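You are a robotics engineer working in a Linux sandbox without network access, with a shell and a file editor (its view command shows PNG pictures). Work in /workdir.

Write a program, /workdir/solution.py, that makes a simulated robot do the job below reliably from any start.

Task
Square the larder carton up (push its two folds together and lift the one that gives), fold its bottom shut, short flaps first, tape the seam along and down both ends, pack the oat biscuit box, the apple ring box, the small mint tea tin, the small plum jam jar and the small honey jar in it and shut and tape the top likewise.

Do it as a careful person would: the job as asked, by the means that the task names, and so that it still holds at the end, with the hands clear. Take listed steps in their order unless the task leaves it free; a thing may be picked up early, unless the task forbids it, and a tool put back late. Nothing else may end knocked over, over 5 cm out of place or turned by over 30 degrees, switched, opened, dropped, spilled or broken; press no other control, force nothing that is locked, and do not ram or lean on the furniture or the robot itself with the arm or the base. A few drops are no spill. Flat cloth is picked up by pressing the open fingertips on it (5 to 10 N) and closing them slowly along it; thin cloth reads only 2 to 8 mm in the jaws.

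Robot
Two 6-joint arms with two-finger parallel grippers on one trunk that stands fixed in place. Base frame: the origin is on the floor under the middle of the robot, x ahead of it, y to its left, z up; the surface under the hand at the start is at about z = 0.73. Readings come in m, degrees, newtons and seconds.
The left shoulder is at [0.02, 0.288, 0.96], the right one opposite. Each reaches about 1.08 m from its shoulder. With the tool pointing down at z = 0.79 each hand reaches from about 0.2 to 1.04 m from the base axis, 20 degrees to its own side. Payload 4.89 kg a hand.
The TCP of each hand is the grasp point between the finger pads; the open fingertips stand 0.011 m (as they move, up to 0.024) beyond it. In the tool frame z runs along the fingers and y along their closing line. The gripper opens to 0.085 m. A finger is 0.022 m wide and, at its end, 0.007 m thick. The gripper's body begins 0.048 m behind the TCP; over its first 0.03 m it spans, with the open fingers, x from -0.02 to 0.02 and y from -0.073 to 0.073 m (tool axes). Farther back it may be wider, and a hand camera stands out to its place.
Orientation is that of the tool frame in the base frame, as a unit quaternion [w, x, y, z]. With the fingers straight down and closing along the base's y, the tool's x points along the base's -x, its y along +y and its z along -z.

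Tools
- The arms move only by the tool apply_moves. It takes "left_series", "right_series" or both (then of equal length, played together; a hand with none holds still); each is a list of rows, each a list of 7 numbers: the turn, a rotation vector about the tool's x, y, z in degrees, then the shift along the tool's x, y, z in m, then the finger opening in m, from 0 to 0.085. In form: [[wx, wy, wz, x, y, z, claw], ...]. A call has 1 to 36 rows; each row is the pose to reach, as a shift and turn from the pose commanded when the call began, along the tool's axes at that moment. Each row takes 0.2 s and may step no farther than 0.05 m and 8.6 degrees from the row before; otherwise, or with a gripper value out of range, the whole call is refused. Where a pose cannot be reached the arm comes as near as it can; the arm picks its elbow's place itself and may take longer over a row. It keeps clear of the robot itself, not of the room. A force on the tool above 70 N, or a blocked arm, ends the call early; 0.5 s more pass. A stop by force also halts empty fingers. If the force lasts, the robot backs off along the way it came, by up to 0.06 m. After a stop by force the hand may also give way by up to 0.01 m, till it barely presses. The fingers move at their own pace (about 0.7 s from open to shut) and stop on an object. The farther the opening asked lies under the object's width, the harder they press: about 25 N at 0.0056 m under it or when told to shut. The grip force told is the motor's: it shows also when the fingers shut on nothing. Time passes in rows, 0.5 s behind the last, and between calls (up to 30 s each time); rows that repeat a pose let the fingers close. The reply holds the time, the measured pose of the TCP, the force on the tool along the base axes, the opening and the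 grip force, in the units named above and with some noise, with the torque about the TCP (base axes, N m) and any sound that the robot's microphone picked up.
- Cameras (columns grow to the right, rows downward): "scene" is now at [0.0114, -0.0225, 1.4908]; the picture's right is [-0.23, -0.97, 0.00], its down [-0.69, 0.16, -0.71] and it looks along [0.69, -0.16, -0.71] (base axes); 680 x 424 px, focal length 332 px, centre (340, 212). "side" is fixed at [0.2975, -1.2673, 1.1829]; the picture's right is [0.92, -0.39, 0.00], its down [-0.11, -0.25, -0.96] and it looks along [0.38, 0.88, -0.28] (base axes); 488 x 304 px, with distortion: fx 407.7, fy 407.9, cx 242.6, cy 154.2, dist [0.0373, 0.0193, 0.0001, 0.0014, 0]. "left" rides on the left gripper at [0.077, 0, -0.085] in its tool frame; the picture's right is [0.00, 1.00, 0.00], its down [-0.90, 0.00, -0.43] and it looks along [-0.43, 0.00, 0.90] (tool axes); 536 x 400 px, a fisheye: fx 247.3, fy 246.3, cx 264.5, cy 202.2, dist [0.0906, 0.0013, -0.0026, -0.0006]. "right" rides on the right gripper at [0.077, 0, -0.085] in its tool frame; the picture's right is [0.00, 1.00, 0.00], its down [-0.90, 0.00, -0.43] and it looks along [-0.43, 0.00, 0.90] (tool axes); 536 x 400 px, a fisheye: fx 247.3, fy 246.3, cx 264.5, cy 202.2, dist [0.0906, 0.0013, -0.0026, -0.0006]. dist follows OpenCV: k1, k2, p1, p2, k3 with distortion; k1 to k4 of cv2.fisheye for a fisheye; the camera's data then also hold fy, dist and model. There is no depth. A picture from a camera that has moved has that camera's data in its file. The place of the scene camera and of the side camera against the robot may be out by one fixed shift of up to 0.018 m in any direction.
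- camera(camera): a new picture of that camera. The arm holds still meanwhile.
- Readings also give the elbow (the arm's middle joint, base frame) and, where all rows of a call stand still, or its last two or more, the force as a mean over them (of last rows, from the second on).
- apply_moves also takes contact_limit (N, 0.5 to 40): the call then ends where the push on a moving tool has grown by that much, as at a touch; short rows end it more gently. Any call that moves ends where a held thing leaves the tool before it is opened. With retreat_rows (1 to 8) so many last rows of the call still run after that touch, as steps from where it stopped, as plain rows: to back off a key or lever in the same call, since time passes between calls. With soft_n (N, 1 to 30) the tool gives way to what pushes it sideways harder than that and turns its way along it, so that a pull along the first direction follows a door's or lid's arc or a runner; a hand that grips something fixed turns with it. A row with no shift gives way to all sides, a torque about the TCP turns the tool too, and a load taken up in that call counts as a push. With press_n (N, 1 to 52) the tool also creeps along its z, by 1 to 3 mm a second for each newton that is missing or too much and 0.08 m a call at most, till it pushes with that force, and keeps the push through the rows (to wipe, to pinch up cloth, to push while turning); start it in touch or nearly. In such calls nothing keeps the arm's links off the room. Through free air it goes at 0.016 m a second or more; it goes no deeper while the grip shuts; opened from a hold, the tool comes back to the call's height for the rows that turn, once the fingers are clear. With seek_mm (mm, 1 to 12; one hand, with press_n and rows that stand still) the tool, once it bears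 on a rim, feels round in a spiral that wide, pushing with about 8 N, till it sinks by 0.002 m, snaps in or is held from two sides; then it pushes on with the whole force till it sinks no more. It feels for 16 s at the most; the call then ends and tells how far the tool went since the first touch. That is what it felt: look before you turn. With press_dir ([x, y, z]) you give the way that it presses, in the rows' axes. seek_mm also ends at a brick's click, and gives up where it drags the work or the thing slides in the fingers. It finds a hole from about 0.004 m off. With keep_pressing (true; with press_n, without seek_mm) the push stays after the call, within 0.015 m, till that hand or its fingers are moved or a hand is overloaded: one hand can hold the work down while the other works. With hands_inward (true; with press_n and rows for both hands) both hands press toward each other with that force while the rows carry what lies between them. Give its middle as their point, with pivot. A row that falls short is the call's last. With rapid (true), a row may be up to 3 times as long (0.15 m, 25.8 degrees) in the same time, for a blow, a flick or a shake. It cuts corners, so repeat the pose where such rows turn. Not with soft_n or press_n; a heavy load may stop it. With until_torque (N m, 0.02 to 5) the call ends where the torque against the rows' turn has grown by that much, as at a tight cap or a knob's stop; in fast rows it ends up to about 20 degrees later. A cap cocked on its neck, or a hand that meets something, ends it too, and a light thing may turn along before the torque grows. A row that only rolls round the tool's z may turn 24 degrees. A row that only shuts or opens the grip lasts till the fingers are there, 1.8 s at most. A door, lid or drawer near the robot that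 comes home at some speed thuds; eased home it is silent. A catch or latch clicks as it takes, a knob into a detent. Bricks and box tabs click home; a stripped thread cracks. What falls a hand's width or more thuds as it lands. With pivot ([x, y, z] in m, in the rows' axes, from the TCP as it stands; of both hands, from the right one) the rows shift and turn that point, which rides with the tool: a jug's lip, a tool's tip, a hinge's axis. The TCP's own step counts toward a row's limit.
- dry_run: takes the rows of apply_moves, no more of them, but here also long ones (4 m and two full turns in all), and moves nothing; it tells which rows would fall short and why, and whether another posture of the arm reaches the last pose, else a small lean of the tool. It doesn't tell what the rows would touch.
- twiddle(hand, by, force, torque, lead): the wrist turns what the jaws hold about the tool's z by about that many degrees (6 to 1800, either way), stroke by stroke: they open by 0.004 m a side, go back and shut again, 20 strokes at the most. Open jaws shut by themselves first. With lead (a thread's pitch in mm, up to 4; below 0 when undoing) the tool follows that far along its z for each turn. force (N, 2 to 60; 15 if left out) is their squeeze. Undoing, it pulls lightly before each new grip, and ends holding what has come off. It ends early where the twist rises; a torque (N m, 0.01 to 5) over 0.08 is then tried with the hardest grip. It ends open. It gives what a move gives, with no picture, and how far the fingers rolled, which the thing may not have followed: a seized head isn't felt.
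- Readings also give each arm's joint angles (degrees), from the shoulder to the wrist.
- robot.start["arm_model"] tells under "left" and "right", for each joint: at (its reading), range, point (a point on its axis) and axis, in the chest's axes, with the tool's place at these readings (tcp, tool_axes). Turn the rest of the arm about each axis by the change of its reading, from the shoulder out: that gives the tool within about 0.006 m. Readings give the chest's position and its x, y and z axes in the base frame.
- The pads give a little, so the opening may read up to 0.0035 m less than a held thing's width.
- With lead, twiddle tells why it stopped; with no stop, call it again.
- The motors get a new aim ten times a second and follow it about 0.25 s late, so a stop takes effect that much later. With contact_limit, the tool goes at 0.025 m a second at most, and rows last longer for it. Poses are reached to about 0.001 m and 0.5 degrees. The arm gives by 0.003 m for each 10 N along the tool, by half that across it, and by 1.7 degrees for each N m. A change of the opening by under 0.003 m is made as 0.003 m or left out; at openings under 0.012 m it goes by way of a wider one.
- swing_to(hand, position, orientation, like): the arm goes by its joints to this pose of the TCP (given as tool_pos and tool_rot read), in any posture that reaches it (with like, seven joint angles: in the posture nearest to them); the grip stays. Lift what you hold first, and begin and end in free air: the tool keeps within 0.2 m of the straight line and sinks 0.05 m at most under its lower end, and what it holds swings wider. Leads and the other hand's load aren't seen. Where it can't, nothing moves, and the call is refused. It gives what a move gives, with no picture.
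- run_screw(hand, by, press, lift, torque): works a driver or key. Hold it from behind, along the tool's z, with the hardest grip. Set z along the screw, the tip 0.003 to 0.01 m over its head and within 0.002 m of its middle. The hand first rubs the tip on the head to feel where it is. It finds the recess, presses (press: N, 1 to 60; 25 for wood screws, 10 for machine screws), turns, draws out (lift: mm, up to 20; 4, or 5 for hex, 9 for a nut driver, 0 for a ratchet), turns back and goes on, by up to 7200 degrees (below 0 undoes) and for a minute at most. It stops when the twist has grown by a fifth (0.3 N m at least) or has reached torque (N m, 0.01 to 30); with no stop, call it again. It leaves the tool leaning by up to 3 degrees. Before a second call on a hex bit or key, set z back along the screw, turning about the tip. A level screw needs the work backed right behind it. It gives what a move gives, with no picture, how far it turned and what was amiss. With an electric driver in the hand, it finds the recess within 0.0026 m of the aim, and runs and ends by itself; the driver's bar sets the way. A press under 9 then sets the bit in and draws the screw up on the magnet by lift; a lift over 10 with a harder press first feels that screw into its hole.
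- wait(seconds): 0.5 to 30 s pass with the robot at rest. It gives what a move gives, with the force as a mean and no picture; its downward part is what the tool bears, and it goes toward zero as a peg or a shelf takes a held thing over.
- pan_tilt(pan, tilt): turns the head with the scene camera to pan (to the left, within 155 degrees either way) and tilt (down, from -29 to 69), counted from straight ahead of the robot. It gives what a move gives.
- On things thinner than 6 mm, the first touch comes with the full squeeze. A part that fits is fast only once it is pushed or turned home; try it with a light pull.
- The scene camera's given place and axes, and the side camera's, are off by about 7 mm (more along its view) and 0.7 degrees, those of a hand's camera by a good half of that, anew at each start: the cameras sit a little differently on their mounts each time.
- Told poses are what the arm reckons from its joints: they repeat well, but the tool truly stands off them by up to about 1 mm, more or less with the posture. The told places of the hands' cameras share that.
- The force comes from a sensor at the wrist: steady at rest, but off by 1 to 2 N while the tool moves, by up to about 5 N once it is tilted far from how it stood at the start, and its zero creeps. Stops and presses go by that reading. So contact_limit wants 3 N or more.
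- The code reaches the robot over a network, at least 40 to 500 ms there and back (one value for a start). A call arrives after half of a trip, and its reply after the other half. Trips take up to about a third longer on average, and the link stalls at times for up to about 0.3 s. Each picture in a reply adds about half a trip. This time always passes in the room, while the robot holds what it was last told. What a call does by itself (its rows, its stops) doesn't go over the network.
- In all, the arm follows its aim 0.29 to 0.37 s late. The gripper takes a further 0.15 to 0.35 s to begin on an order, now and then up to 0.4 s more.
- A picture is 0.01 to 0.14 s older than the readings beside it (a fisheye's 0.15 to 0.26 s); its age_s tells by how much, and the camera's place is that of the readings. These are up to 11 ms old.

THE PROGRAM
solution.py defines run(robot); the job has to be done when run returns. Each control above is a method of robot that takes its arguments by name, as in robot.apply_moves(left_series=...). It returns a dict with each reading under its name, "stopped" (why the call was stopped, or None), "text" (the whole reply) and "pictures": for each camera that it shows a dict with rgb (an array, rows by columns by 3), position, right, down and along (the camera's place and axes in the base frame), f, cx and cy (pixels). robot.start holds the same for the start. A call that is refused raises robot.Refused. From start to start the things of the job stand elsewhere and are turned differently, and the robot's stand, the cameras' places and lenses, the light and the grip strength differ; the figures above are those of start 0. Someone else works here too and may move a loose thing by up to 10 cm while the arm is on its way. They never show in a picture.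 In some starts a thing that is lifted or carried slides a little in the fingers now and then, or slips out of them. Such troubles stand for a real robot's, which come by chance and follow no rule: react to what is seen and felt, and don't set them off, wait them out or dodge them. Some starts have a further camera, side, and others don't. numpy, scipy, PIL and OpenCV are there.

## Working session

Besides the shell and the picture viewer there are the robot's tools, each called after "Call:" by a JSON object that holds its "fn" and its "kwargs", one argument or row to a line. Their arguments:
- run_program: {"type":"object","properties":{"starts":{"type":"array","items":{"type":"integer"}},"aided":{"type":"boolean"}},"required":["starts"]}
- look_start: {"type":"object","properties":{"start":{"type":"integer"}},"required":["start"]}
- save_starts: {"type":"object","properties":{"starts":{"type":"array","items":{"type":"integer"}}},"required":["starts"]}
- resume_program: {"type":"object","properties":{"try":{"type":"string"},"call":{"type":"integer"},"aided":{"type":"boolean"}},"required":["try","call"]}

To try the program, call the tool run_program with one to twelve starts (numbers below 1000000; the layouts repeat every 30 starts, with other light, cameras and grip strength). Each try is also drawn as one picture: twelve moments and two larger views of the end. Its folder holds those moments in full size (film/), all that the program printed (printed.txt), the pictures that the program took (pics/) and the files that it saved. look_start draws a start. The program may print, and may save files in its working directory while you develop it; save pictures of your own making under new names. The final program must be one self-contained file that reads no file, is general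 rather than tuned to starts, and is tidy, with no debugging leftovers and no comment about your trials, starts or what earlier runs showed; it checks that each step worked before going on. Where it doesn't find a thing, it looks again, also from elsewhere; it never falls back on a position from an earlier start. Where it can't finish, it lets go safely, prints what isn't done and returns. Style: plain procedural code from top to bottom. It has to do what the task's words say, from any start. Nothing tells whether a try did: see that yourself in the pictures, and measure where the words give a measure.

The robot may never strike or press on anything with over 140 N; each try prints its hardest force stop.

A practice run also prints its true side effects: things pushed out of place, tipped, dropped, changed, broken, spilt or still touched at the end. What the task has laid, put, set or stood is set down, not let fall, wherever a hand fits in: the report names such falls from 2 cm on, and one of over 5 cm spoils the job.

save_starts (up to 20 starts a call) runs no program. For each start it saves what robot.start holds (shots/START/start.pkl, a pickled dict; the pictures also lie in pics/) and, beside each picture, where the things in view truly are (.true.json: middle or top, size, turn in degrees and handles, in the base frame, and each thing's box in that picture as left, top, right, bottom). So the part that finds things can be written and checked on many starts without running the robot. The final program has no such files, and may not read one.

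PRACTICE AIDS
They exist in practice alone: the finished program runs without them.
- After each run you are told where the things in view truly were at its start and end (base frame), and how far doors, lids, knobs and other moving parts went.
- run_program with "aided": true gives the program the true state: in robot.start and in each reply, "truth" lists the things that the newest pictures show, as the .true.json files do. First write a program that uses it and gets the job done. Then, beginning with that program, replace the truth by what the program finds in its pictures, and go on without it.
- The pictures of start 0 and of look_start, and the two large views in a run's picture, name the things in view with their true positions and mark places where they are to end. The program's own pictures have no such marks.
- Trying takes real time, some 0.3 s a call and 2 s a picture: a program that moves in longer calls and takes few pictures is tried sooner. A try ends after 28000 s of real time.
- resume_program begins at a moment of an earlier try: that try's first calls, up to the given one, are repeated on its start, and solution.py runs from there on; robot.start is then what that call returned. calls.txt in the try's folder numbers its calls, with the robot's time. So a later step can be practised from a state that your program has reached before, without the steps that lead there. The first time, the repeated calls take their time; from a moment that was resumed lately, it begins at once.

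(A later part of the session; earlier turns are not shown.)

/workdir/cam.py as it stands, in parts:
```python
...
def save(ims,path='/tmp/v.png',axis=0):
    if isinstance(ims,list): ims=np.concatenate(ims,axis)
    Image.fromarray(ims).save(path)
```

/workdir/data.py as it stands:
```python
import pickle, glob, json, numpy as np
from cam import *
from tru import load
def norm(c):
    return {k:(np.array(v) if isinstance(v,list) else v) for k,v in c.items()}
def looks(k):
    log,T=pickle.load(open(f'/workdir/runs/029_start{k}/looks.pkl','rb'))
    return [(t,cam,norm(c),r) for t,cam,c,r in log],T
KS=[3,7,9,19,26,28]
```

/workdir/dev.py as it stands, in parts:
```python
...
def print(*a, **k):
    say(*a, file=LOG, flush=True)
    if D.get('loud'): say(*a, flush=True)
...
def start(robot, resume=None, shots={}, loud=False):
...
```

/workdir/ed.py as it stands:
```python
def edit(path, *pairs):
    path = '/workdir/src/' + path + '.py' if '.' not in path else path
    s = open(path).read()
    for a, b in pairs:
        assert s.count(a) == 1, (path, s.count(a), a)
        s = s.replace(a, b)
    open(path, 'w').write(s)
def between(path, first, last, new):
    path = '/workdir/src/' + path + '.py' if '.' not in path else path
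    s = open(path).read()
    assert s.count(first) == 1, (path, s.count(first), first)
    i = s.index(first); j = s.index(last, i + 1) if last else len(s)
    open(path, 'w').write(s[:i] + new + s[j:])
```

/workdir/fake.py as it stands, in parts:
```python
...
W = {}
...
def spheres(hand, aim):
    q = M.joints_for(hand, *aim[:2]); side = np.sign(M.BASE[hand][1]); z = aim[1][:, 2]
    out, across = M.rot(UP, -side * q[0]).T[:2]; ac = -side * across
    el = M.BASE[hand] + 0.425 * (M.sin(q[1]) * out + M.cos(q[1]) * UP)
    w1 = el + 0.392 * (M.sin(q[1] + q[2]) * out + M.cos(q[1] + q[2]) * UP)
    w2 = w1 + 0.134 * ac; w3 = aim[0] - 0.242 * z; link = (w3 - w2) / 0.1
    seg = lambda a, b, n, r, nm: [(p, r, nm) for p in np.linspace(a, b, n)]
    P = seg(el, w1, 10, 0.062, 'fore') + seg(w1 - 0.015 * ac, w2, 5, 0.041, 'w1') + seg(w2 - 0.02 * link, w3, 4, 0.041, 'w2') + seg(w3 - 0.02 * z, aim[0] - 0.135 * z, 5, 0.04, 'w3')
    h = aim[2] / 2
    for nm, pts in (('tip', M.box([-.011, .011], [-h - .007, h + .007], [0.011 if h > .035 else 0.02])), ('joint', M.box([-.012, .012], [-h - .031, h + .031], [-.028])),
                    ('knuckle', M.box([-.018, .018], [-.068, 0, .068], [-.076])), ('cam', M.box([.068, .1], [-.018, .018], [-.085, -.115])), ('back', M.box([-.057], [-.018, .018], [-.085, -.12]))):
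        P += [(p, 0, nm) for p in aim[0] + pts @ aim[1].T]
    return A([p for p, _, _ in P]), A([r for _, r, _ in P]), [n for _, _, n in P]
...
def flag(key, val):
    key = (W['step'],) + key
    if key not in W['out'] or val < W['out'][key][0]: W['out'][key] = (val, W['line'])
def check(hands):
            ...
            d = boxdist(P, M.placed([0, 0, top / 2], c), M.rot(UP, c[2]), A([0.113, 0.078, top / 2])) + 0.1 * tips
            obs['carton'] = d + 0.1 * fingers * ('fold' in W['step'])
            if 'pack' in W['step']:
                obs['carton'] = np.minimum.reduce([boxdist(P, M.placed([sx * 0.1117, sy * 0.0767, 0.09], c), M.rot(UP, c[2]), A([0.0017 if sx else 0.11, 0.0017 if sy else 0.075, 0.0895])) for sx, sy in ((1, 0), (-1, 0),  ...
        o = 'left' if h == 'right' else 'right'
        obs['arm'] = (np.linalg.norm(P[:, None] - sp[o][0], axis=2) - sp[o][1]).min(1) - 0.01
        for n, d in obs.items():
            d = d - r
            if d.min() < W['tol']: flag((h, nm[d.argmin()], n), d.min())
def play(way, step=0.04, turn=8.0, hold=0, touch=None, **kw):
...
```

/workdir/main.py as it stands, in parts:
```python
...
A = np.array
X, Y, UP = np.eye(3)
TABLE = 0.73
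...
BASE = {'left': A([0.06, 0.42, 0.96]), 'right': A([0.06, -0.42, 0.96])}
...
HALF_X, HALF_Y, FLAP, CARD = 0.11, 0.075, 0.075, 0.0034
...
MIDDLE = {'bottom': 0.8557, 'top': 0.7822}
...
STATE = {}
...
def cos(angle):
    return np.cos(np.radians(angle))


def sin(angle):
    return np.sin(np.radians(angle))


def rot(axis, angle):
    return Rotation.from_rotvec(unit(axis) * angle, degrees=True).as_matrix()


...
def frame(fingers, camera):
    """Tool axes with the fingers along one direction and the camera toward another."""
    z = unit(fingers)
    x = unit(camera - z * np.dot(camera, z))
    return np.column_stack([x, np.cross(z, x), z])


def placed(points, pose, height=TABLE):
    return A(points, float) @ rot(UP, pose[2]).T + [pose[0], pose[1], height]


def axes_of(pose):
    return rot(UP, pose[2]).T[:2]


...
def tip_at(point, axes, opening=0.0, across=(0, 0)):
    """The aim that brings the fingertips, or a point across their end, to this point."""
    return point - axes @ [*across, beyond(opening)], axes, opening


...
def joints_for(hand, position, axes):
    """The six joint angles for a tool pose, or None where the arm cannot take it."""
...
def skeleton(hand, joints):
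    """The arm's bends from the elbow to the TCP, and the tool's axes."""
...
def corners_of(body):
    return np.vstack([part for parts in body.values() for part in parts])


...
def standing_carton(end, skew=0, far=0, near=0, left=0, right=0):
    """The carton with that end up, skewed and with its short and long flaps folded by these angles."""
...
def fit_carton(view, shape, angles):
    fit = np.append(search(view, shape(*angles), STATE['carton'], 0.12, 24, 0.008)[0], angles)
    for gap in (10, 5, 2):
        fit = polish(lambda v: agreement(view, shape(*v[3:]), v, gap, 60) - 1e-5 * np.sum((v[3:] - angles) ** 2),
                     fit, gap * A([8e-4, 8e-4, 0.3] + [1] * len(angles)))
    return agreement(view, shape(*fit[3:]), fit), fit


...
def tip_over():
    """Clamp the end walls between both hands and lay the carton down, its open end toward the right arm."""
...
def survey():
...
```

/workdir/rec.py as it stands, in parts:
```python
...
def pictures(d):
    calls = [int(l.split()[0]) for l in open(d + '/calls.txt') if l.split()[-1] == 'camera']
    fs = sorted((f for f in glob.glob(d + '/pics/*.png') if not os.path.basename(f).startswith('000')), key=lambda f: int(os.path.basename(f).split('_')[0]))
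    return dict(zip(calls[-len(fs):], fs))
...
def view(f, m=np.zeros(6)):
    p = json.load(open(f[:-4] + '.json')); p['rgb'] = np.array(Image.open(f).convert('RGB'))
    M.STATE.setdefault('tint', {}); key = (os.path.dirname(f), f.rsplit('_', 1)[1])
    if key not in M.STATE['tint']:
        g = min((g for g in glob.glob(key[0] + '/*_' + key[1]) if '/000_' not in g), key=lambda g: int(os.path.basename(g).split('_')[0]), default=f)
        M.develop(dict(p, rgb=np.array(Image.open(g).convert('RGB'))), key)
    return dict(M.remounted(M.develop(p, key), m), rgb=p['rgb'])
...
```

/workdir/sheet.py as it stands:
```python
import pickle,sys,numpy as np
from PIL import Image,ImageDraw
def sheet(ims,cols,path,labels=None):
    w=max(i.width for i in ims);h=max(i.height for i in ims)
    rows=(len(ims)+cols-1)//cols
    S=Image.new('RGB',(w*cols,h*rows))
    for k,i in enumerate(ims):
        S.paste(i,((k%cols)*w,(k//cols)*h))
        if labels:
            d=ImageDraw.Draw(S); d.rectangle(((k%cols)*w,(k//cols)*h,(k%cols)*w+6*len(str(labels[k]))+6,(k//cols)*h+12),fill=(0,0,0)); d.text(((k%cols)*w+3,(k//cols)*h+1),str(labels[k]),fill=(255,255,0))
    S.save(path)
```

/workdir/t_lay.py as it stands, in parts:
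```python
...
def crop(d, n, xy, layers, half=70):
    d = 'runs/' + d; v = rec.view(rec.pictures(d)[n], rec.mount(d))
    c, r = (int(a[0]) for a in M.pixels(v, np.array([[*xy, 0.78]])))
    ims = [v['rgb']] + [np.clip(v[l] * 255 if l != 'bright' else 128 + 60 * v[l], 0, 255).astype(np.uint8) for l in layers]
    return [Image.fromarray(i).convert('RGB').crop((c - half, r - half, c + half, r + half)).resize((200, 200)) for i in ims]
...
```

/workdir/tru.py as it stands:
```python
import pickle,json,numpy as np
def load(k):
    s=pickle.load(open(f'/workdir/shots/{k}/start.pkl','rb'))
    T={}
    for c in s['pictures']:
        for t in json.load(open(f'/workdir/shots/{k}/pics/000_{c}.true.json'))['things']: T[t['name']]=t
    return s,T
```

```bash
cd /workdir; cat runs/085_start168/printed.txt | head -30; python - <<'E'
import rec
P=rec.pictures('runs/085_start168')
print(len(P)); print([ (c,f.split('/')[-1]) for c,f in list(P.items())[24:70]])
E
```

```text
tape the bottom: it slipped out of the fingers
pack the honey jar: it slipped out of the fingers
pack the honey jar: the honey jar is not to be seen
pack the honey jar: the honey jar is not to be seen
pack the honey jar: the honey jar is not to be seen
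pack the honey jar: the honey jar is not to be seen
pack the honey jar: the honey jar is not to be seen
Not done: pack the honey jar; fold the top shut; tape the top
120
[(180, '222_right.png'), (182, '224_right.png'), (194, '237_right.png'), (196, '239_right.png'), (208, '252_right.png'), (210, '254_right.png'), (212, '257_right.png'), (214, '259_right.png'), (216, '262_right.png'), (230, '276_right.png'), (232, '279_right.png'), (234, '281_right.png'), (247, '295_right.png'), (249, '297_right.png'), (251, '299_right.png'), (265, '314_right.png'), (267, '316_right.png'), (269, '318_right.png'), (283, '333_right.png'), (285, '335_right.png'), (287, '337_right.png'), (296, '347_right.png'), (298, '349_right.png'), (301, '352_right.png'), (304, '355_right.png'), (306, '357_right.png'), (308, '359_right.png'), (310, '361_right.png'), (312, '363_right.png'), (314, '366_right.png'), (316, '368_right.png'), (318, '370_right.png'), (320, '372_right.png'), (322, '374_right.png'), (324, '376_right.png'), (326, '378_right.png'), (330, '382_right.png'), (332, '385_right.png'), (335, '388_right.png'), (338, '391_right.png'), (340, '393_right.png'), (342, '395_right.png'), (344, '397_right.png'), (346, '399_right.png'), (348, '401_right.png'), (350, '403_right.png')]
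```

```bash
cd /workdir; cat > t162.py <<'E'
import rec, main as M, numpy as np
from main import *
np.set_printoptions(precision=3,suppress=True)
M.note=lambda *a,**k:None
d='runs/085_start162'
S=rec.survey(d); print(S['work'])
P=rec.pictures(d)
shut = standing_carton('bottom', 0, 90, 90, 90, 90)
for c in (151,159,167,176):
    if c not in P: continue
    STATE['carton']=S['work']
    sc,pose=fit_carton(rec.view(P[c],S['mount']['right']),lambda:shut,())
    print(c,sc,pose)
ex, ey = axes_of(pose)
pivot = A([0, -0.02, MIDDLE['bottom'] - TABLE]); corners = corners_of(shut) - pivot
for pitch in (40,45,50):
  for share,gap,lift in ((0,.018,.02),(0,.01,0),(0,-.006,0),(.25,-.006,.012),(.5,-.006,.012),(.75,-.006,.012),(1,-.006,0)):
    height = lift - (corners @ rot(X, -90 * share).T)[:, 2].min()
    centre = placed([0, np.interp(share, [0, 1], [pivot[1], 0.036]), height], pose)
    turning = rot(ex, 55 - 90 * share) @ frame(cos(pitch) * ex - sin(pitch) * UP, -UP)
    aim=tip_at(centre - (HALF_X + CARD + gap) * ex, turning, 0.05, (-0.011, 0))
    q=joints_for('left',*aim[:2]); print(pitch,share,gap,aim[0],q if q is None else q.round(0))
E
python t162.py
```

```text
[  0.74  -0.34 -45.  ]
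151 0.74153 [  0.749  -0.35  -44.973]
159 0.7525596 [  0.75   -0.35  -44.628]
167 0.7376372 [  0.749  -0.35  -44.789]
176 0.737092 [  0.75  -0.35 -44.7 ]
40 0 0.018 [ 0.623 -0.259  0.878] [ 51.  64.  70. 196. 128. -44.]
40 0 0.01 [ 0.629 -0.264  0.858] [ 51.  66.  67. 196. 128. -44.]
40 0 -0.006 [ 0.64  -0.276  0.858] [ 51.  68.  63. 194. 127. -44.]
40 0.25 -0.006 [ 0.651 -0.265  0.9  ] [ 46.  57.  72. 183. 112. -25.]
40 0.5 -0.006 [ 0.662 -0.253  0.905] [ 41.  52.  76. 178.  93. -10.]
40 0.75 -0.006 [ 0.673 -0.242  0.886] [ 34.  53.  77. 180.  74.   3.]
40 1 -0.006 [ 0.684 -0.231  0.832] [ 29.  61.  75. 187.  56.  17.]
45 0 0.018 [ 0.622 -0.26   0.88 ] [ 52.  63.  68. 188. 132. -40.]
45 0 0.01 [ 0.628 -0.266  0.86 ] [ 52.  66.  65. 188. 132. -40.]
45 0 -0.006 [ 0.639 -0.277  0.86 ] [ 52.  68.  61. 186. 132. -40.]
45 0.25 -0.006 [ 0.651 -0.266  0.902] [ 47.  56.  69. 175. 114. -23.]
45 0.5 -0.006 [ 0.662 -0.254  0.907] [ 41.  51.  73. 170.  94. -10.]
45 0.75 -0.006 [ 0.674 -0.242  0.888] [ 34.  52.  75. 171.  74.   1.]
45 1 -0.006 [ 0.686 -0.23   0.834] [ 28.  60.  74. 178.  54.  14.]
50 0 0.018 [ 0.622 -0.262  0.881] [ 53.  63.  65. 179. 136. -36.]
50 0 0.01 [ 0.627 -0.267  0.861] [ 53.  66.  62. 180. 135. -36.]
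50 0 -0.006 [ 0.639 -0.279  0.861] [ 53.  68.  58. 177. 135. -36.]
50 0.25 -0.006 [ 0.65  -0.267  0.903] [ 48.  56.  66. 166. 116. -20.]
50 0.5 -0.006 [ 0.662 -0.255  0.909] [ 41.  51.  70. 162.  95.  -9.]
50 0.75 -0.006 [ 0.675 -0.242  0.89 ] [ 34.  51.  73. 163.  74.  -0.]
50 1 -0.006 [ 0.687 -0.23   0.836] [ 28.  59.  72. 168.  53.  10.]
```

```bash
cd /workdir; python - <<'E'
import rec
from PIL import Image
from sheet import sheet
P=rec.pictures('runs/085_start168')
cs=[283,285,287,296,298,301,304,306,308,310,312,314,316,318,320,322]
sheet([Image.open(P[c]).convert('RGB').resize((350,261)) for c in cs],4,'/tmp/v.png',cs)
E
```

```text
(no output)
```

View /tmp/v.png

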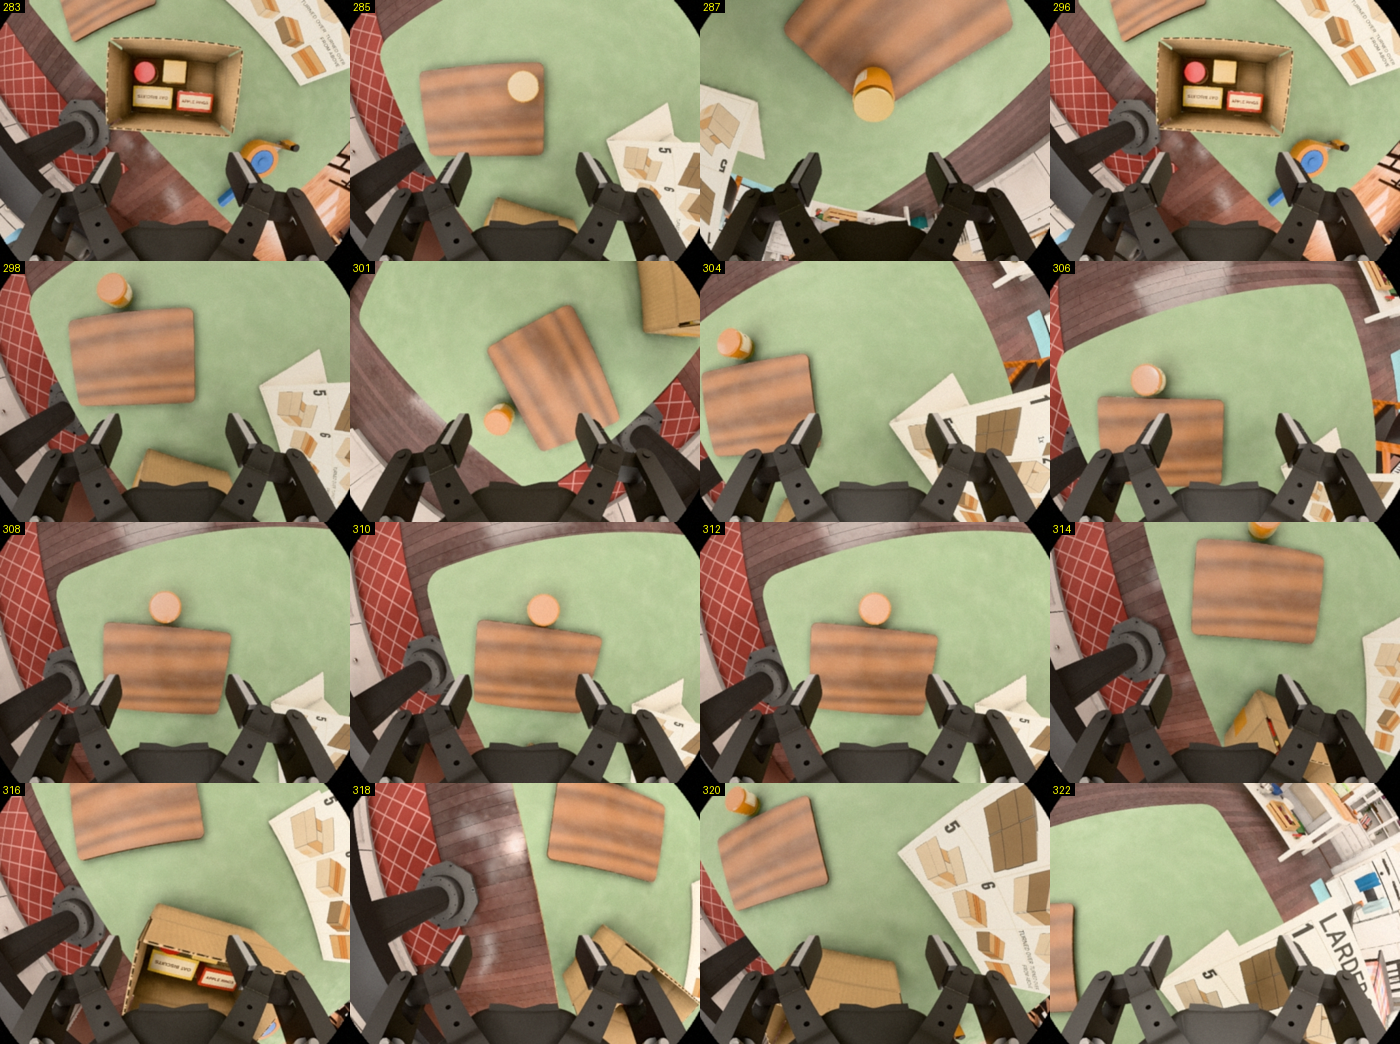

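```bash
cd /workdir; cat dev.py; cat > exp_from.py <<'E'
"""Go on from a moment of a try of the final program."""
import sys
sys.path.insert(0, '/workdir')
import dev, rec, main as M
from main import *
RUN, STEP, UNTIL = '085_start162', 'tip the carton over', 'stand it top up'
EXTRA = {'carton': A([0.749, -0.35, -45.])}

def run(robot):
    S = rec.survey('/workdir/runs/' + RUN)
    dev.start(robot)
    STATE.update({**S, **EXTRA})
    try:
        M.tip_over()
    except Failed as e:
        print(e); print(STATE['reply']['text'])
        for h in BASE:
            print(h, joints_for(h, *STATE[h][:2]))
E
cp exp_from.py solution.py
```

```text
import sys, os, pickle, time, traceback, glob, re
sys.path.insert(0, '/workdir')
import numpy as np, cv2
from PIL import Image
import main as M
from main import STATE, A
np.set_printoptions(suppress=True, precision=4, linewidth=200)
LOG = open('log.txt', 'w')
say = print
def print(*a, **k):
    say(*a, file=LOG, flush=True)
    if D.get('loud'): say(*a, flush=True)
D = {'n': 0, 'truth': {}, 'shots': {}, 'sounds': [], 'k': 0}

class Proxy:
    def __init__(self, robot):
        self.robot, self.start, self.Refused = robot, robot.start, robot.Refused
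    def __getattr__(self, name):
        def call(**kw):
            r = getattr(self.robot, name)(**kw)
            if name != 'dry_run': D['n'] += 1
            D['t'] = r.get('time_s', D.get('t'))
            m = re.search(r'heard[^:]*: ?([^\n]*)', r.get('text', ''))
            if m: D['sounds'].append(m.group(1)[:60])
            if name == 'apply_moves' and re.search('short|reach|limit|itself', r['text']) and not r.get('stopped'): print(f"  #{D['n']} TEXT", r['text'][:300].replace('\n', ' '))
            if r.get('stopped') and 'as much as' not in r['stopped']: print(f"  #{D['n']} STOP", r['stopped'][:200])
            if name == 'camera' and r.get('truth'):
                t = r['truth']; D['truth'] = {x['name']: x for x in (t['things'] if isinstance(t, dict) else t)}
                for n, x in D['truth'].items():
                    if 'now' in x or 'goal' in n or 'inside' in n or 'centre' not in x: continue
                    was = D.setdefault('was', {}).get(n); D['was'][n] = x['centre']
                    if was and np.linalg.norm(np.subtract(was, x['centre'])) > 0.006: print(f"     moved {n[-12:]} by {fmt(np.subtract(x['centre'], was))} to {x['centre']} {x.get('yaw')} {x.get('tilt')}")
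            return r
        return call

def fmt(v):
    if isinstance(v, (float, np.floating)): return f'{v:.4g}' if abs(v) < 1 else f'{v:.1f}'
    if isinstance(v, np.ndarray): return '[' + ' '.join(fmt(float(np.round(x, 4))) for x in v.ravel()) + ']'
    if isinstance(v, (list, tuple)): return '(' + ' '.join(map(fmt, v)) + ')'
    if isinstance(v, dict): return '{' + ', '.join(f'{k[:5]}:{fmt(x)}' for k, x in v.items()) + '}'
    return str(v)

def hinges():
    T = D['truth']
    return ' '.join(f"{''.join(w[0] for w in n.split()[2:])}={t['now']:.0f}" for n, t in sorted(T.items()) if 'now' in t) + ' ' + \
        ' '.join(f"{t['centre']} {t['yaw']} {t['tilt']}" for n, t in T.items() if n == 'larder carton')

def overlay(view, body, pose):
    im = view['rgb'].copy()
    for parts in body.values():
        c, r = M.pixels(view, sum(M.outline(view, [M.placed(p, pose) for p in parts], 0.5, 100)) / 2)
        for a, b in zip(c, r): cv2.circle(im, (int(round(a)), int(round(b))), 0, (255, 0, 255), -1)
    return im

def shoot(*cams):
    for c in cams:
        if c in STATE['robot'].start.get('pictures', {}) or c != 'side':
            try: STATE['robot'].camera(camera=c)
            except Exception as e: print('no', c)
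            if D['truth'] and c == 'scene': print('     truth', hinges())

def note(tag, *vals, view=None, body=None, pose=None, image=None):
    snd = (' heard: ' + ' | '.join(D['sounds'])) if D['sounds'] else ''
    D['sounds'] = []
    if tag == 'arrived' and np.linalg.norm(vals[1]) < 2.5 and np.linalg.norm(vals[2]) < 0.6: D['sounds'] = [snd[8:]] if snd else []; return
    print(f"  #{D['n']} {D.get('t', 0):.0f}s {tag}:", *map(fmt, vals), snd, flush=True)
    if view is not None:
        if pose is None: pose = next(v for v in vals if isinstance(v, np.ndarray))
        image = overlay(view, body, pose)
        if D['truth'] and tag in ('carton',): print('     truth', hinges())
        for name in ['tape gun'] * (tag == 'gun') + [v for v in vals if isinstance(v, str)]:
            for n, t in D['truth'].items():
                if name in n and 'goal' not in n: print('     truth', n, t.get('centre'), t.get('yaw'))
    if image is not None:
        Image.fromarray(image).save(f"o_{D['n']:03d}_{tag.replace(' ', '_')}.png")
    shoot(*D['shots'].get(tag, ()))

def checkpoint(tag, **kw):
    pickle.dump(({k: v for k, v in STATE.items() if k not in ('robot', 'reply')}, D['n'], D['k'], kw), open(f"state_{D['n']}.pkl", 'wb'))
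    print(f"== {tag} (call {D['n']}, {D.get('t', 0):.0f}s, cpu {time.process_time():.0f})", flush=True)

develop = M.develop
M.develop = lambda p: dict(develop(p), rgb=p['rgb'])
M.note, M.checkpoint = note, checkpoint

def start(robot, resume=None, shots={}, loud=False):
    D['loud'] = loud
    M.begin(Proxy(robot)) if not resume else None
    D['shots'] = shots
    if resume:
        run, n = resume
        state, D['n'], D['k'], kw = pickle.load(open(glob.glob(f'/workdir/runs/{run}*/state_{n}.pkl')[0], 'rb'))
        STATE.update({'heard': '', 'put down': {}, 'tabs': set(), 'push': 43, 'shoves': [], 'knocks': [], 'goods': {}, 'gun offset': np.zeros(3), **state}, robot=Proxy(robot), reply=robot.start)
        return kw

def steps(until=None):
    while D['k'] < len(M.STEPS):
        name, step = M.STEPS[D['k']]
        checkpoint(name)
        if name == until: return
        for _ in range(4):
            if attempt(step, name): break
            M.back_off()
        else:
            say('GAVE UP', name); return
        D['k'] += 1
    checkpoint('end'); say('DONE', D.get('t'))

def attempt(step, name=''):
    try:
        step()
        return True
    except Exception as e:
        at = ' '.join(f'{f.name}:{f.lineno}' for f in traceback.extract_tb(e.__traceback__)[1:])
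        print(f"FAILED at #{D['n']} {name}: {e!r} @{at}")
        if not D.get('loud'): say(f"#{D['n']} {name}: {str(e)[:90]}")
        for c in ('scene', 'left', 'right'):
            Image.fromarray(STATE['robot'].camera(camera=c)['pictures'][c]['rgb']).save(f"o_{D['n']:03d}_fail_{c}.png")
        print('     truth', hinges())
M.print = print

def where(tag, *hands):
    for h in hands or ('left', 'right'):
        p, R, _ = M.read_aim(h); r = STATE['reply']
        print(f"  #{D['n']} {tag} {h} p={fmt(p)} err={fmt((p - STATE[h][0]) * 1000)} rot={fmt(M.turn_between(STATE[h][1], R))} F={fmt(M.force(h))} w={r[h + '_width']} q={np.round(r[h + '_joint angles']).astype(int)}")

def trace(*cams):
    play = M.play
    def traced(way, **kw):
        out = play(way, **kw)
        where('', *way[0]); shoot(*cams)
        return out
    M.play = traced

def dry(hand, *aims):
    p, R, _ = STATE[hand]
    rows = [[*M.turn_between(R, a[1]).tolist(), *(R.T @ (a[0] - p)).tolist(), float(a[2])] for a in aims]
    r = STATE['robot'].dry_run(**{hand + '_series': rows})
    return r.get('text', r) if isinstance(r, dict) else r
```

Call:
{"fn": "resume_program", "kwargs": {
  "try": "085_start162",
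  "call": 149
}}

```text
start 162: the program crashed; ended at 540 s after 0 calls; force stops 0; side effects: none; picture: runs/086_start162/film.png
truly, at the start (base frame, m): larder carton middle [0.74, -0.285, 0.732], turned -90.0 degrees; oat biscuit box middle [0.73, -0.061, 0.761], turned -105.0 degrees; larder carton inside top [0.695, -0.285, 0.808], turned -90.0 degrees; apple ring box middle [0.823, -0.062, 0.765], turned -105.0 degrees; small mint tea tin middle [0.757, 0.04, 0.774], turned -105.0 degrees; small plum jam jar middle [0.666, 0.049, 0.771], turned -105.0 degrees; small honey jar middle [0.642, -0.044, 0.771], turned -105.0 degrees; larder carton front bottom flap middle [0.651, -0.285, 0.732], turned to 0.0 degrees (shut 90.0, open 0.0); larder carton left bottom flap middle [0.655, -0.25, 0.738], turned to 0.0 degrees (shut 90.0, open 0.0); larder carton back bottom flap middle [0.651, -0.435, 0.741], turned to 0.0 degrees (shut 90.0, open 0.0); larder carton right bottom flap middle [0.655, -0.47, 0.734], turned to -0.0 degrees (shut 90.0, open 0.0); larder goods board middle [0.741, -0.02, 0.735], turned -105.0 degrees; larder carton left wall middle [0.74, -0.25, 0.738], turned to 2.0 degrees (shut 90.0, open 0.0); larder carton back wall middle [0.74, -0.435, 0.741], turned to 178.0 degrees (shut 90.0, open 0.0); larder carton right wall middle [0.74, -0.47, 0.734], turned to 2.0 degrees (shut 90.0, open 0.0); larder carton left top flap middle [0.825, -0.25, 0.738], turned to 0.0 degrees (shut 90.0, open 0.0)
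truly, at the end (base frame, m): larder carton middle [0.804, -0.296, 0.856], turned 135.0 degrees; oat biscuit box middle [0.73, -0.061, 0.761], turned -105.0 degrees; larder carton inside top [0.75, -0.351, 0.901], turned 135.0 degrees; apple ring box middle [0.823, -0.062, 0.765], turned -105.0 degrees; small mint tea tin middle [0.757, 0.04, 0.774], turned -105.0 degrees; small plum jam jar middle [0.666, 0.049, 0.771], turned -105.0 degrees; small honey jar middle [0.642, -0.044, 0.771], turned -105.0 degrees; larder carton back bottom flap middle [0.72, -0.376, 0.907], turned to 90.2 degrees (shut 90.0, open 0.0); larder carton right bottom flap middle [0.696, -0.298, 0.903], turned to 90.0 degrees (shut 90.0, open 0.0); larder carton front bottom flap middle [0.777, -0.323, 0.907], turned to 90.3 degrees (shut 90.0, open 0.0); larder carton left bottom flap middle [0.802, -0.401, 0.903], turned to 90.0 degrees (shut 90.0, open 0.0); larder carton back wall middle [0.693, -0.403, 0.856], turned to 91.7 degrees (shut 90.0, open 0.0); larder carton right wall middle [0.669, -0.271, 0.856], turned to 88.3 degrees (shut 90.0, open 0.0); larder carton left wall middle [0.828, -0.428, 0.856], turned to 88.3 degrees (shut 90.0, open 0.0); larder carton back top flap middle [0.694, -0.402, 0.768], turned to 1.1 degrees (shut 90.0, open 0.0); larder carton right top flap middle [0.669, -0.271, 0.772], turned to -0.0 degrees (shut 90.0, open 0.0)
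truly, parts that move: larder carton front bottom flap turns from 90 (shut) to 0 (open) degrees: 0 at the start, 0 to 90.3 on the way, 90.3 at the end; larder carton left bottom flap turns from 90 (shut) to 0 (open) degrees: 0 at the start, 0 to 116.3 on the way, 90 at the end; larder carton back bottom flap turns from 90 (shut) to 0 (open) degrees: 0 at the start, -7.3 to 90.3 on the way, 90.2 at the end; larder carton right bottom flap turns from 90 (shut) to 0 (open) degrees: -0 at the start, -0 to 122.4 on the way, 90 at the end; larder carton left wall turns from 90 (shut) to 0 (open) degrees: 2 at the start, 2 to 135 on the way, 88.3 at the end; larder carton back wall turns from 90 (shut) to 0 (open) degrees: 178 at the start, 45 to 178 on the way, 91.7 at the end; larder carton right wall turns from 90 (shut) to 0 (open) degrees: 2 at the start, 2 to 135 on the way, 88.3 at the end; larder carton left top flap turns from 90 (shut) to 0 (open) degrees: 0 at the start, 0 to 0 on the way, 0 at the end
Traceback (most recent call last):
  File "solution.py", line 10, in run
    S = rec.survey('/workdir/runs/' + RUN)
  File "/workdir/rec.py", line 41, in survey
    try: M.survey()
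         ~~~~~~~~^^
  File "/workdir/main.py", line 1571, in survey
    calibrate()
    ~~~~~~~~~^^
  File "/workdir/main.py", line 607, in calibrate
    guess = find_on_table('flat carton', FLAT_CARTON, -90, 90)
  File "/workdir/main.py", line 570, in find_on_table
    for view in scene_views():
                ~~~~~~~~~~~^^
  File "/workdir/main.py", line 563, in scene_views
    yield snap('scene')
          ~~~~^^^^^^^^^
  File "/workdir/main.py", line 332, in snap
    view = remounted(develop(STATE['robot'].camera(camera=camera)['pictures'][camera], camera), STATE['mount'][camera])
                     ~~~~~~~^^^^^^^^^^^^^^^^^^^^^^^^^^^^^^^^^^^^^^^^^^^^^^^^^^^^^^^^^^^^^^^^^^
TypeError: <lambda>() takes 1 positional argument but 2 were given
```

```bash
cd /workdir; sed -i 's/M.develop = lambda p: dict(develop(p), rgb/M.develop = lambda p, c: dict(develop(p, c), rgb/' dev.py; sed -i "s/'knocks': \[\], 'goods': {}, 'gun offset'/'knocks': [], 'tint': {}, 'goods': {}, 'gun offset'/" dev.py; cd /tmp && python -c "
import sys; sys.path.insert(0,'/workdir')
import dev, rec
print(rec.survey('/workdir/runs/085_start162')['tint'])"
```

```text
{'scene': array([-0.2 , -0.25]), 'right': array([-0.2 , -0.25])}
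```

Call:
{"fn": "resume_program", "kwargs": {
  "try": "085_start162",
  "call": 149
}}

```text
start 162: the program ran to its end; ended at 570 s after 5 calls; force stops 0; side effects: none; picture: runs/087_start162/film.png
truly, at the start (base frame, m): larder carton middle [0.74, -0.285, 0.732], turned -90.0 degrees; oat biscuit box middle [0.73, -0.061, 0.761], turned -105.0 degrees; larder carton inside top [0.695, -0.285, 0.808], turned -90.0 degrees; apple ring box middle [0.823, -0.062, 0.765], turned -105.0 degrees; small mint tea tin middle [0.757, 0.04, 0.774], turned -105.0 degrees; small plum jam jar middle [0.666, 0.049, 0.771], turned -105.0 degrees; small honey jar middle [0.642, -0.044, 0.771], turned -105.0 degrees; larder carton front bottom flap middle [0.651, -0.285, 0.732], turned to 0.0 degrees (shut 90.0, open 0.0); larder carton left bottom flap middle [0.655, -0.25, 0.738], turned to 0.0 degrees (shut 90.0, open 0.0); larder carton back bottom flap middle [0.651, -0.435, 0.741], turned to 0.0 degrees (shut 90.0, open 0.0); larder carton right bottom flap middle [0.655, -0.47, 0.734], turned to -0.0 degrees (shut 90.0, open 0.0); larder goods board middle [0.741, -0.02, 0.735], turned -105.0 degrees; larder carton left wall middle [0.74, -0.25, 0.738], turned to 2.0 degrees (shut 90.0, open 0.0); larder carton back wall middle [0.74, -0.435, 0.741], turned to 178.0 degrees (shut 90.0, open 0.0); larder carton right wall middle [0.74, -0.47, 0.734], turned to 2.0 degrees (shut 90.0, open 0.0); larder carton left top flap middle [0.825, -0.25, 0.738], turned to 0.0 degrees (shut 90.0, open 0.0)
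truly, at the end (base frame, m): larder carton middle [0.804, -0.296, 0.856], turned 135.0 degrees; oat biscuit box middle [0.73, -0.061, 0.761], turned -105.0 degrees; larder carton inside top [0.75, -0.351, 0.901], turned 135.0 degrees; apple ring box middle [0.823, -0.062, 0.765], turned -105.0 degrees; small mint tea tin middle [0.757, 0.04, 0.774], turned -105.0 degrees; small plum jam jar middle [0.666, 0.049, 0.771], turned -105.0 degrees; small honey jar middle [0.642, -0.044, 0.771], turned -105.0 degrees; larder carton left wall middle [0.828, -0.428, 0.856], turned to 88.3 degrees (shut 90.0, open 0.0); larder carton left bottom flap middle [0.802, -0.401, 0.903], turned to 90.0 degrees (shut 90.0, open 0.0); larder carton left top flap middle [0.828, -0.428, 0.772], turned to 0.0 degrees (shut 90.0, open 0.0); larder carton back bottom flap middle [0.72, -0.376, 0.907], turned to 90.2 degrees (shut 90.0, open 0.0); larder carton front bottom flap middle [0.777, -0.323, 0.907], turned to 90.3 degrees (shut 90.0, open 0.0); larder carton back wall middle [0.693, -0.403, 0.856], turned to 91.7 degrees (shut 90.0, open 0.0); larder carton right bottom flap middle [0.696, -0.298, 0.903], turned to 90.0 degrees (shut 90.0, open 0.0); larder carton back top flap middle [0.694, -0.402, 0.768], turned to 1.1 degrees (shut 90.0, open 0.0); larder carton front top flap middle [0.804, -0.297, 0.768], turned to 0.9 degrees (shut 90.0, open 0.0)
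truly, parts that move: larder carton front bottom flap turns from 90 (shut) to 0 (open) degrees: 0 at the start, 0 to 90.3 on the way, 90.3 at the end; larder carton left bottom flap turns from 90 (shut) to 0 (open) degrees: 0 at the start, 0 to 90 on the way, 90 at the end; larder carton back bottom flap turns from 90 (shut) to 0 (open) degrees: 0 at the start, 0 to 90.2 on the way, 90.2 at the end; larder carton right bottom flap turns from 90 (shut) to 0 (open) degrees: -0 at the start, -0 to 90 on the way, 90 at the end; larder carton left wall turns from 90 (shut) to 0 (open) degrees: 2 at the start, 2 to 88.3 on the way, 88.3 at the end; larder carton back wall turns from 90 (shut) to 0 (open) degrees: 178 at the start, 91.7 to 178 on the way, 91.7 at the end; larder carton right wall turns from 90 (shut) to 0 (open) degrees: 2 at the start, 2 to 88.3 on the way, 88.3 at the end; larder carton left top flap turns from 90 (shut) to 0 (open) degrees: 0 at the start, 0 to 0 on the way, 0 at the end
```

```bash
cd /workdir; cat runs/087_start162/printed.txt | cut -c1-900; cat runs/087_start162/log.txt | cut -c1-500; cat runs/087_start162/calls.txt | tail -6
```

```text
  #0 0s calibration: [0.74 -0.2858 -89.5] [1.3 3.4 -7.1] [0.1468 0.4334 -0.3001] (0.9928 0.9183 0.886) (0.7537 0.7551 0.654) 
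  #0 0s survey: [0.7785 -0.6834 0.0644] [0.74 -0.34 -45.0] [0.7 0.04 0.73] 
  #2 551s carton: [0.7494 -0.3496 -44.9] 0.7422 
  #5 TEXT time_s: 569.9 left_tool_pos: [0.6291, -0.2507, 1.0735] left_tool_rot: [0.442, 0.464, 0.712, 0.286] left_contact_force: [0.6, -0.6, -0.1] left_wrist_torque: [0.0, 0.05, 0.16] left_width: 0.0503 left_grip_force: 0.1 left_joint angles: [52.1, 48.1, 0.0, 62.8, 161.9, 134.9, -36.3] left_elbow: [0.2491, 0
the left hand cannot reach
time_s: 569.9
left_tool_pos: [0.6291, -0.2507, 1.0735]
left_tool_rot: [0.442, 0.464, 0.712, 0.286]
left_contact_force: [0.6, -0.6, -0.1]
left_wrist_torque: [0.0, 0.05, 0.16]
left_width: 0.0503
left_grip_force: 0.1
left_joint angles: [52.1, 48.1, 0.0, 62.8, 161.9, 134.9, -36.3]
left_elbow: [0.2491, 0.1662, 1.2442]
left hand out of reach, approached as far as the arm can: row 29 (row 29: the arm would meet the other arm; short by 0.013 m and 1.0 degrees)
right_tool_pos: [0.8416, -0.4721, 0.8911]
right_tool_rot: [-0.13, 0.9, -0.361, -0.208]
right_contact_force: [2.3, -0.9, 0.1]
right_wrist_torque: [0.09, 0.31, 0.07]
right_width: 0.0
right_grip_force: 24.3
right_joint angles: [-18.6, 60.3, 0.0, 33.6, 70.0, 74.1, -158.3]
right_elbow: [0.412, -0.5309, 1.1709]
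left joints allow a turn about the tool's z of: [130.0, -210.0]
chest position: [0.0, 0.0, 0.96]
chest axes: [[1.0, -0.0001, 0.0], [0.0001, 1.0, 0.0], [0.0, 0.0, 1.0]]
head pan, tilt: [-8.6, 45.0]
left [ 52.0597  48.1035  62.8852 162.1329 134.7754 -36.4253]
right [ -18.6547   60.2002   33.7235   70.163    73.9559 -158.4358]
149 539.8 s camera
150 550.6 s apply_moves
151 550.8 s camera
152 560.0 s apply_moves
153 563.2 s apply_moves
154 569.9 s apply_moves
```

```bash
cd /workdir; python - <<'E'
import main as M, numpy as np
from main import *
np.set_printoptions(precision=3,suppress=True)
ql=[52.1,48.1,62.8,161.9,134.9,-36.3]; qr=[-18.6,60.3,33.6,70.0,74.1,-158.3]
L=np.vstack([BASE['left'],skeleton('left',A(ql))[0]]); R=np.vstack([BASE['right'],skeleton('right',A(qr))[0]])
print(L);print(R)
nm=['upper','fore','w1','w2','tool']
for i in range(5):
    print(nm[i],[round(np.linalg.norm(np.linspace(L[i],L[i+1],30)[:,None]-np.linspace(R[j],R[j+1],30),axis=2).min(),3) for j in range(5)])
import pickle
s=pickle.load(open('shots/0/start.pkl','rb')); print(s['arm_model']['right'])
E
```

```text
[[ 0.06   0.42   0.96 ]
 [ 0.254  0.17   1.244]
 [ 0.479 -0.119  1.104]
 [ 0.374 -0.201  1.104]
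 [ 0.412 -0.251  1.182]
 [ 0.629 -0.251  1.074]]
[[ 0.06  -0.42   0.96 ]
 [ 0.41  -0.538  1.171]
 [ 0.781 -0.662  1.144]
 [ 0.823 -0.535  1.144]
 [ 0.91  -0.565  1.103]
 [ 0.842 -0.472  0.891]]
upper [np.float64(0.669), np.float64(0.729), np.float64(0.912), np.float64(0.912), np.float64(0.939)]
fore [np.float64(0.42), np.float64(0.43), np.float64(0.542), np.float64(0.542), np.float64(0.549)]
w1 [np.float64(0.308), np.float64(0.345), np.float64(0.542), np.float64(0.542), np.float64(0.549)]
w2 [np.float64(0.278), np.float64(0.287), np.float64(0.502), np.float64(0.502), np.float64(0.562)]
tool [np.float64(0.278), np.float64(0.287), np.float64(0.352), np.float64(0.352), np.float64(0.357)]
{'at': [-8.36, 11.04, 0.0, 86.43, 97.54, 90.12, -8.39], 'range': [[-170.0, 170.0], [-95.0, 112.0], [0.0, 0.0], [2.0, 164.0], [-66.0, 273.0], [-170.0, 170.0], [-175.0, 175.0]], 'point': [[0.06, -0.42, 0.0], [0.0801, -0.2835, 0.0], [0.0801, -0.2835, 0.0], [0.1415, -0.4249, 0.4171], [0.5261, -0.4814, 0.3662], [0.5445, -0.3558, 0.3662], [0.6436, -0.3705, 0.2663]], 'axis': [[0.0, 0.0, 1.0], [0.1454, 0.9894, 0.0], [0.0, 0.0, 0.0], [0.1454, 0.9894, 0.0], [-0.1454, -0.9894, 0.0], [-0.9894, 0.1454, -0.0012], [0.0008, -0.0023, -1.0]], 'slides': [False, False, False, False, False, False, False], 'tcp': [0.6437, -0.3709, 0.1242], 'tool_axes': [[-1.0, -0.0005, -0.0008], [-0.0005, 1.0, -0.0023], [0.0008, -0.0023, -1.0]]}
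```

```bash
cd /workdir; ls runs/087_start162/film; python -c "
from PIL import Image
im=Image.open('runs/087_start162/film.png'); print(im.size); im.crop((0,im.height-520,im.width,im.height)).save('/tmp/v.png')"
```

```text
00_539s.png
01_539s.png
02_539s.png
03_570s.png
04_570s.png
05_570s.png
06_570s.png
07_570s.png
08_570s.png
09_570s.png
10_570s.png
11_570s.png
(1280, 1000)
```

View /tmp/v.png

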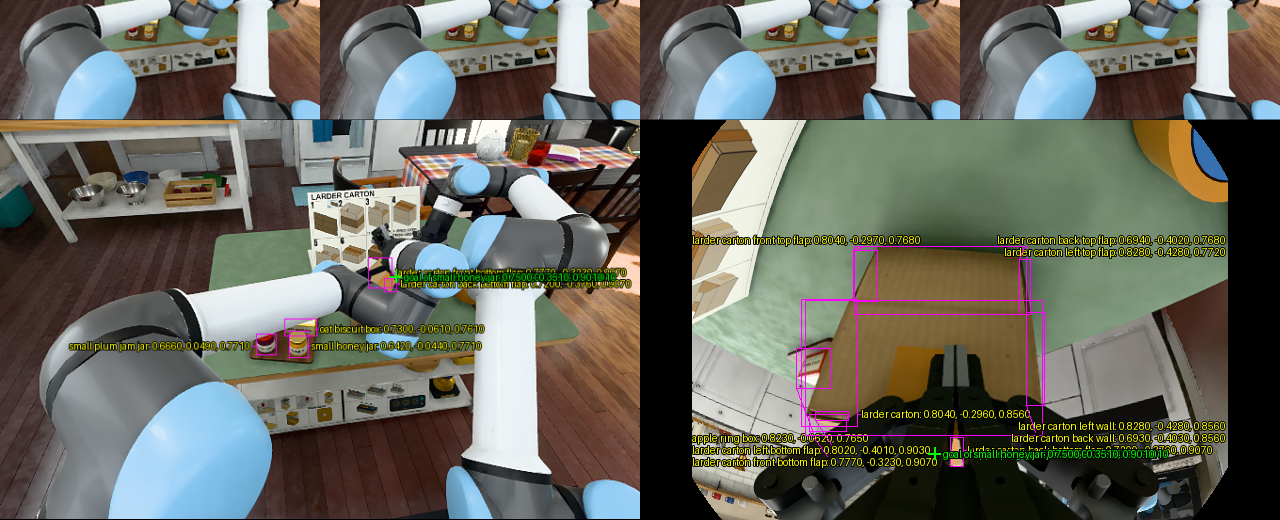

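```bash
cd /workdir; python - <<'E'
from ed import edit
edit('fake.py',("    P = seg(el, w1, 10, 0.062, 'fore') +","    P = seg(M.BASE[hand] + 0.138 * ac, el + 0.138 * ac, 12, UPPER, 'upper') + seg(el, w1, 10, 0.062, 'fore') +"),
("W = {}\n","W = {}; UPPER = 0.092\n"),
("if d.min() < W['tol']: flag((h, nm[d.argmin()], n), d.min())","if d.min() < W['tol'] + 0.02 * (n == 'arm'): flag((h, nm[d.argmin()], n), d.min())"))
E
python - <<'E'
import sys; sys.path.insert(0,'/workdir')
import fake, numpy as np
M=fake.M; A=np.array
sp={}
for h,q in (('left',[52.1,48.1,62.8,161.9,134.9,-36.3]),('right',[-18.6,60.3,33.6,70.0,74.1,-158.3])):
    b,ax=M.skeleton(h,A(q)); sp[h]=fake.spheres(h,(b[-1],ax,0.05))
d=np.linalg.norm(sp['left'][0][:,None]-sp['right'][0],axis=2)-sp['left'][1][:,None]-sp['right'][1]-0.01
i,j=np.unravel_index(d.argmin(),d.shape); print(d.min(),sp['left'][2][i],sp['right'][2][j],j)
E
```

```text
0.0024146799535652106 w2 upper 9
```

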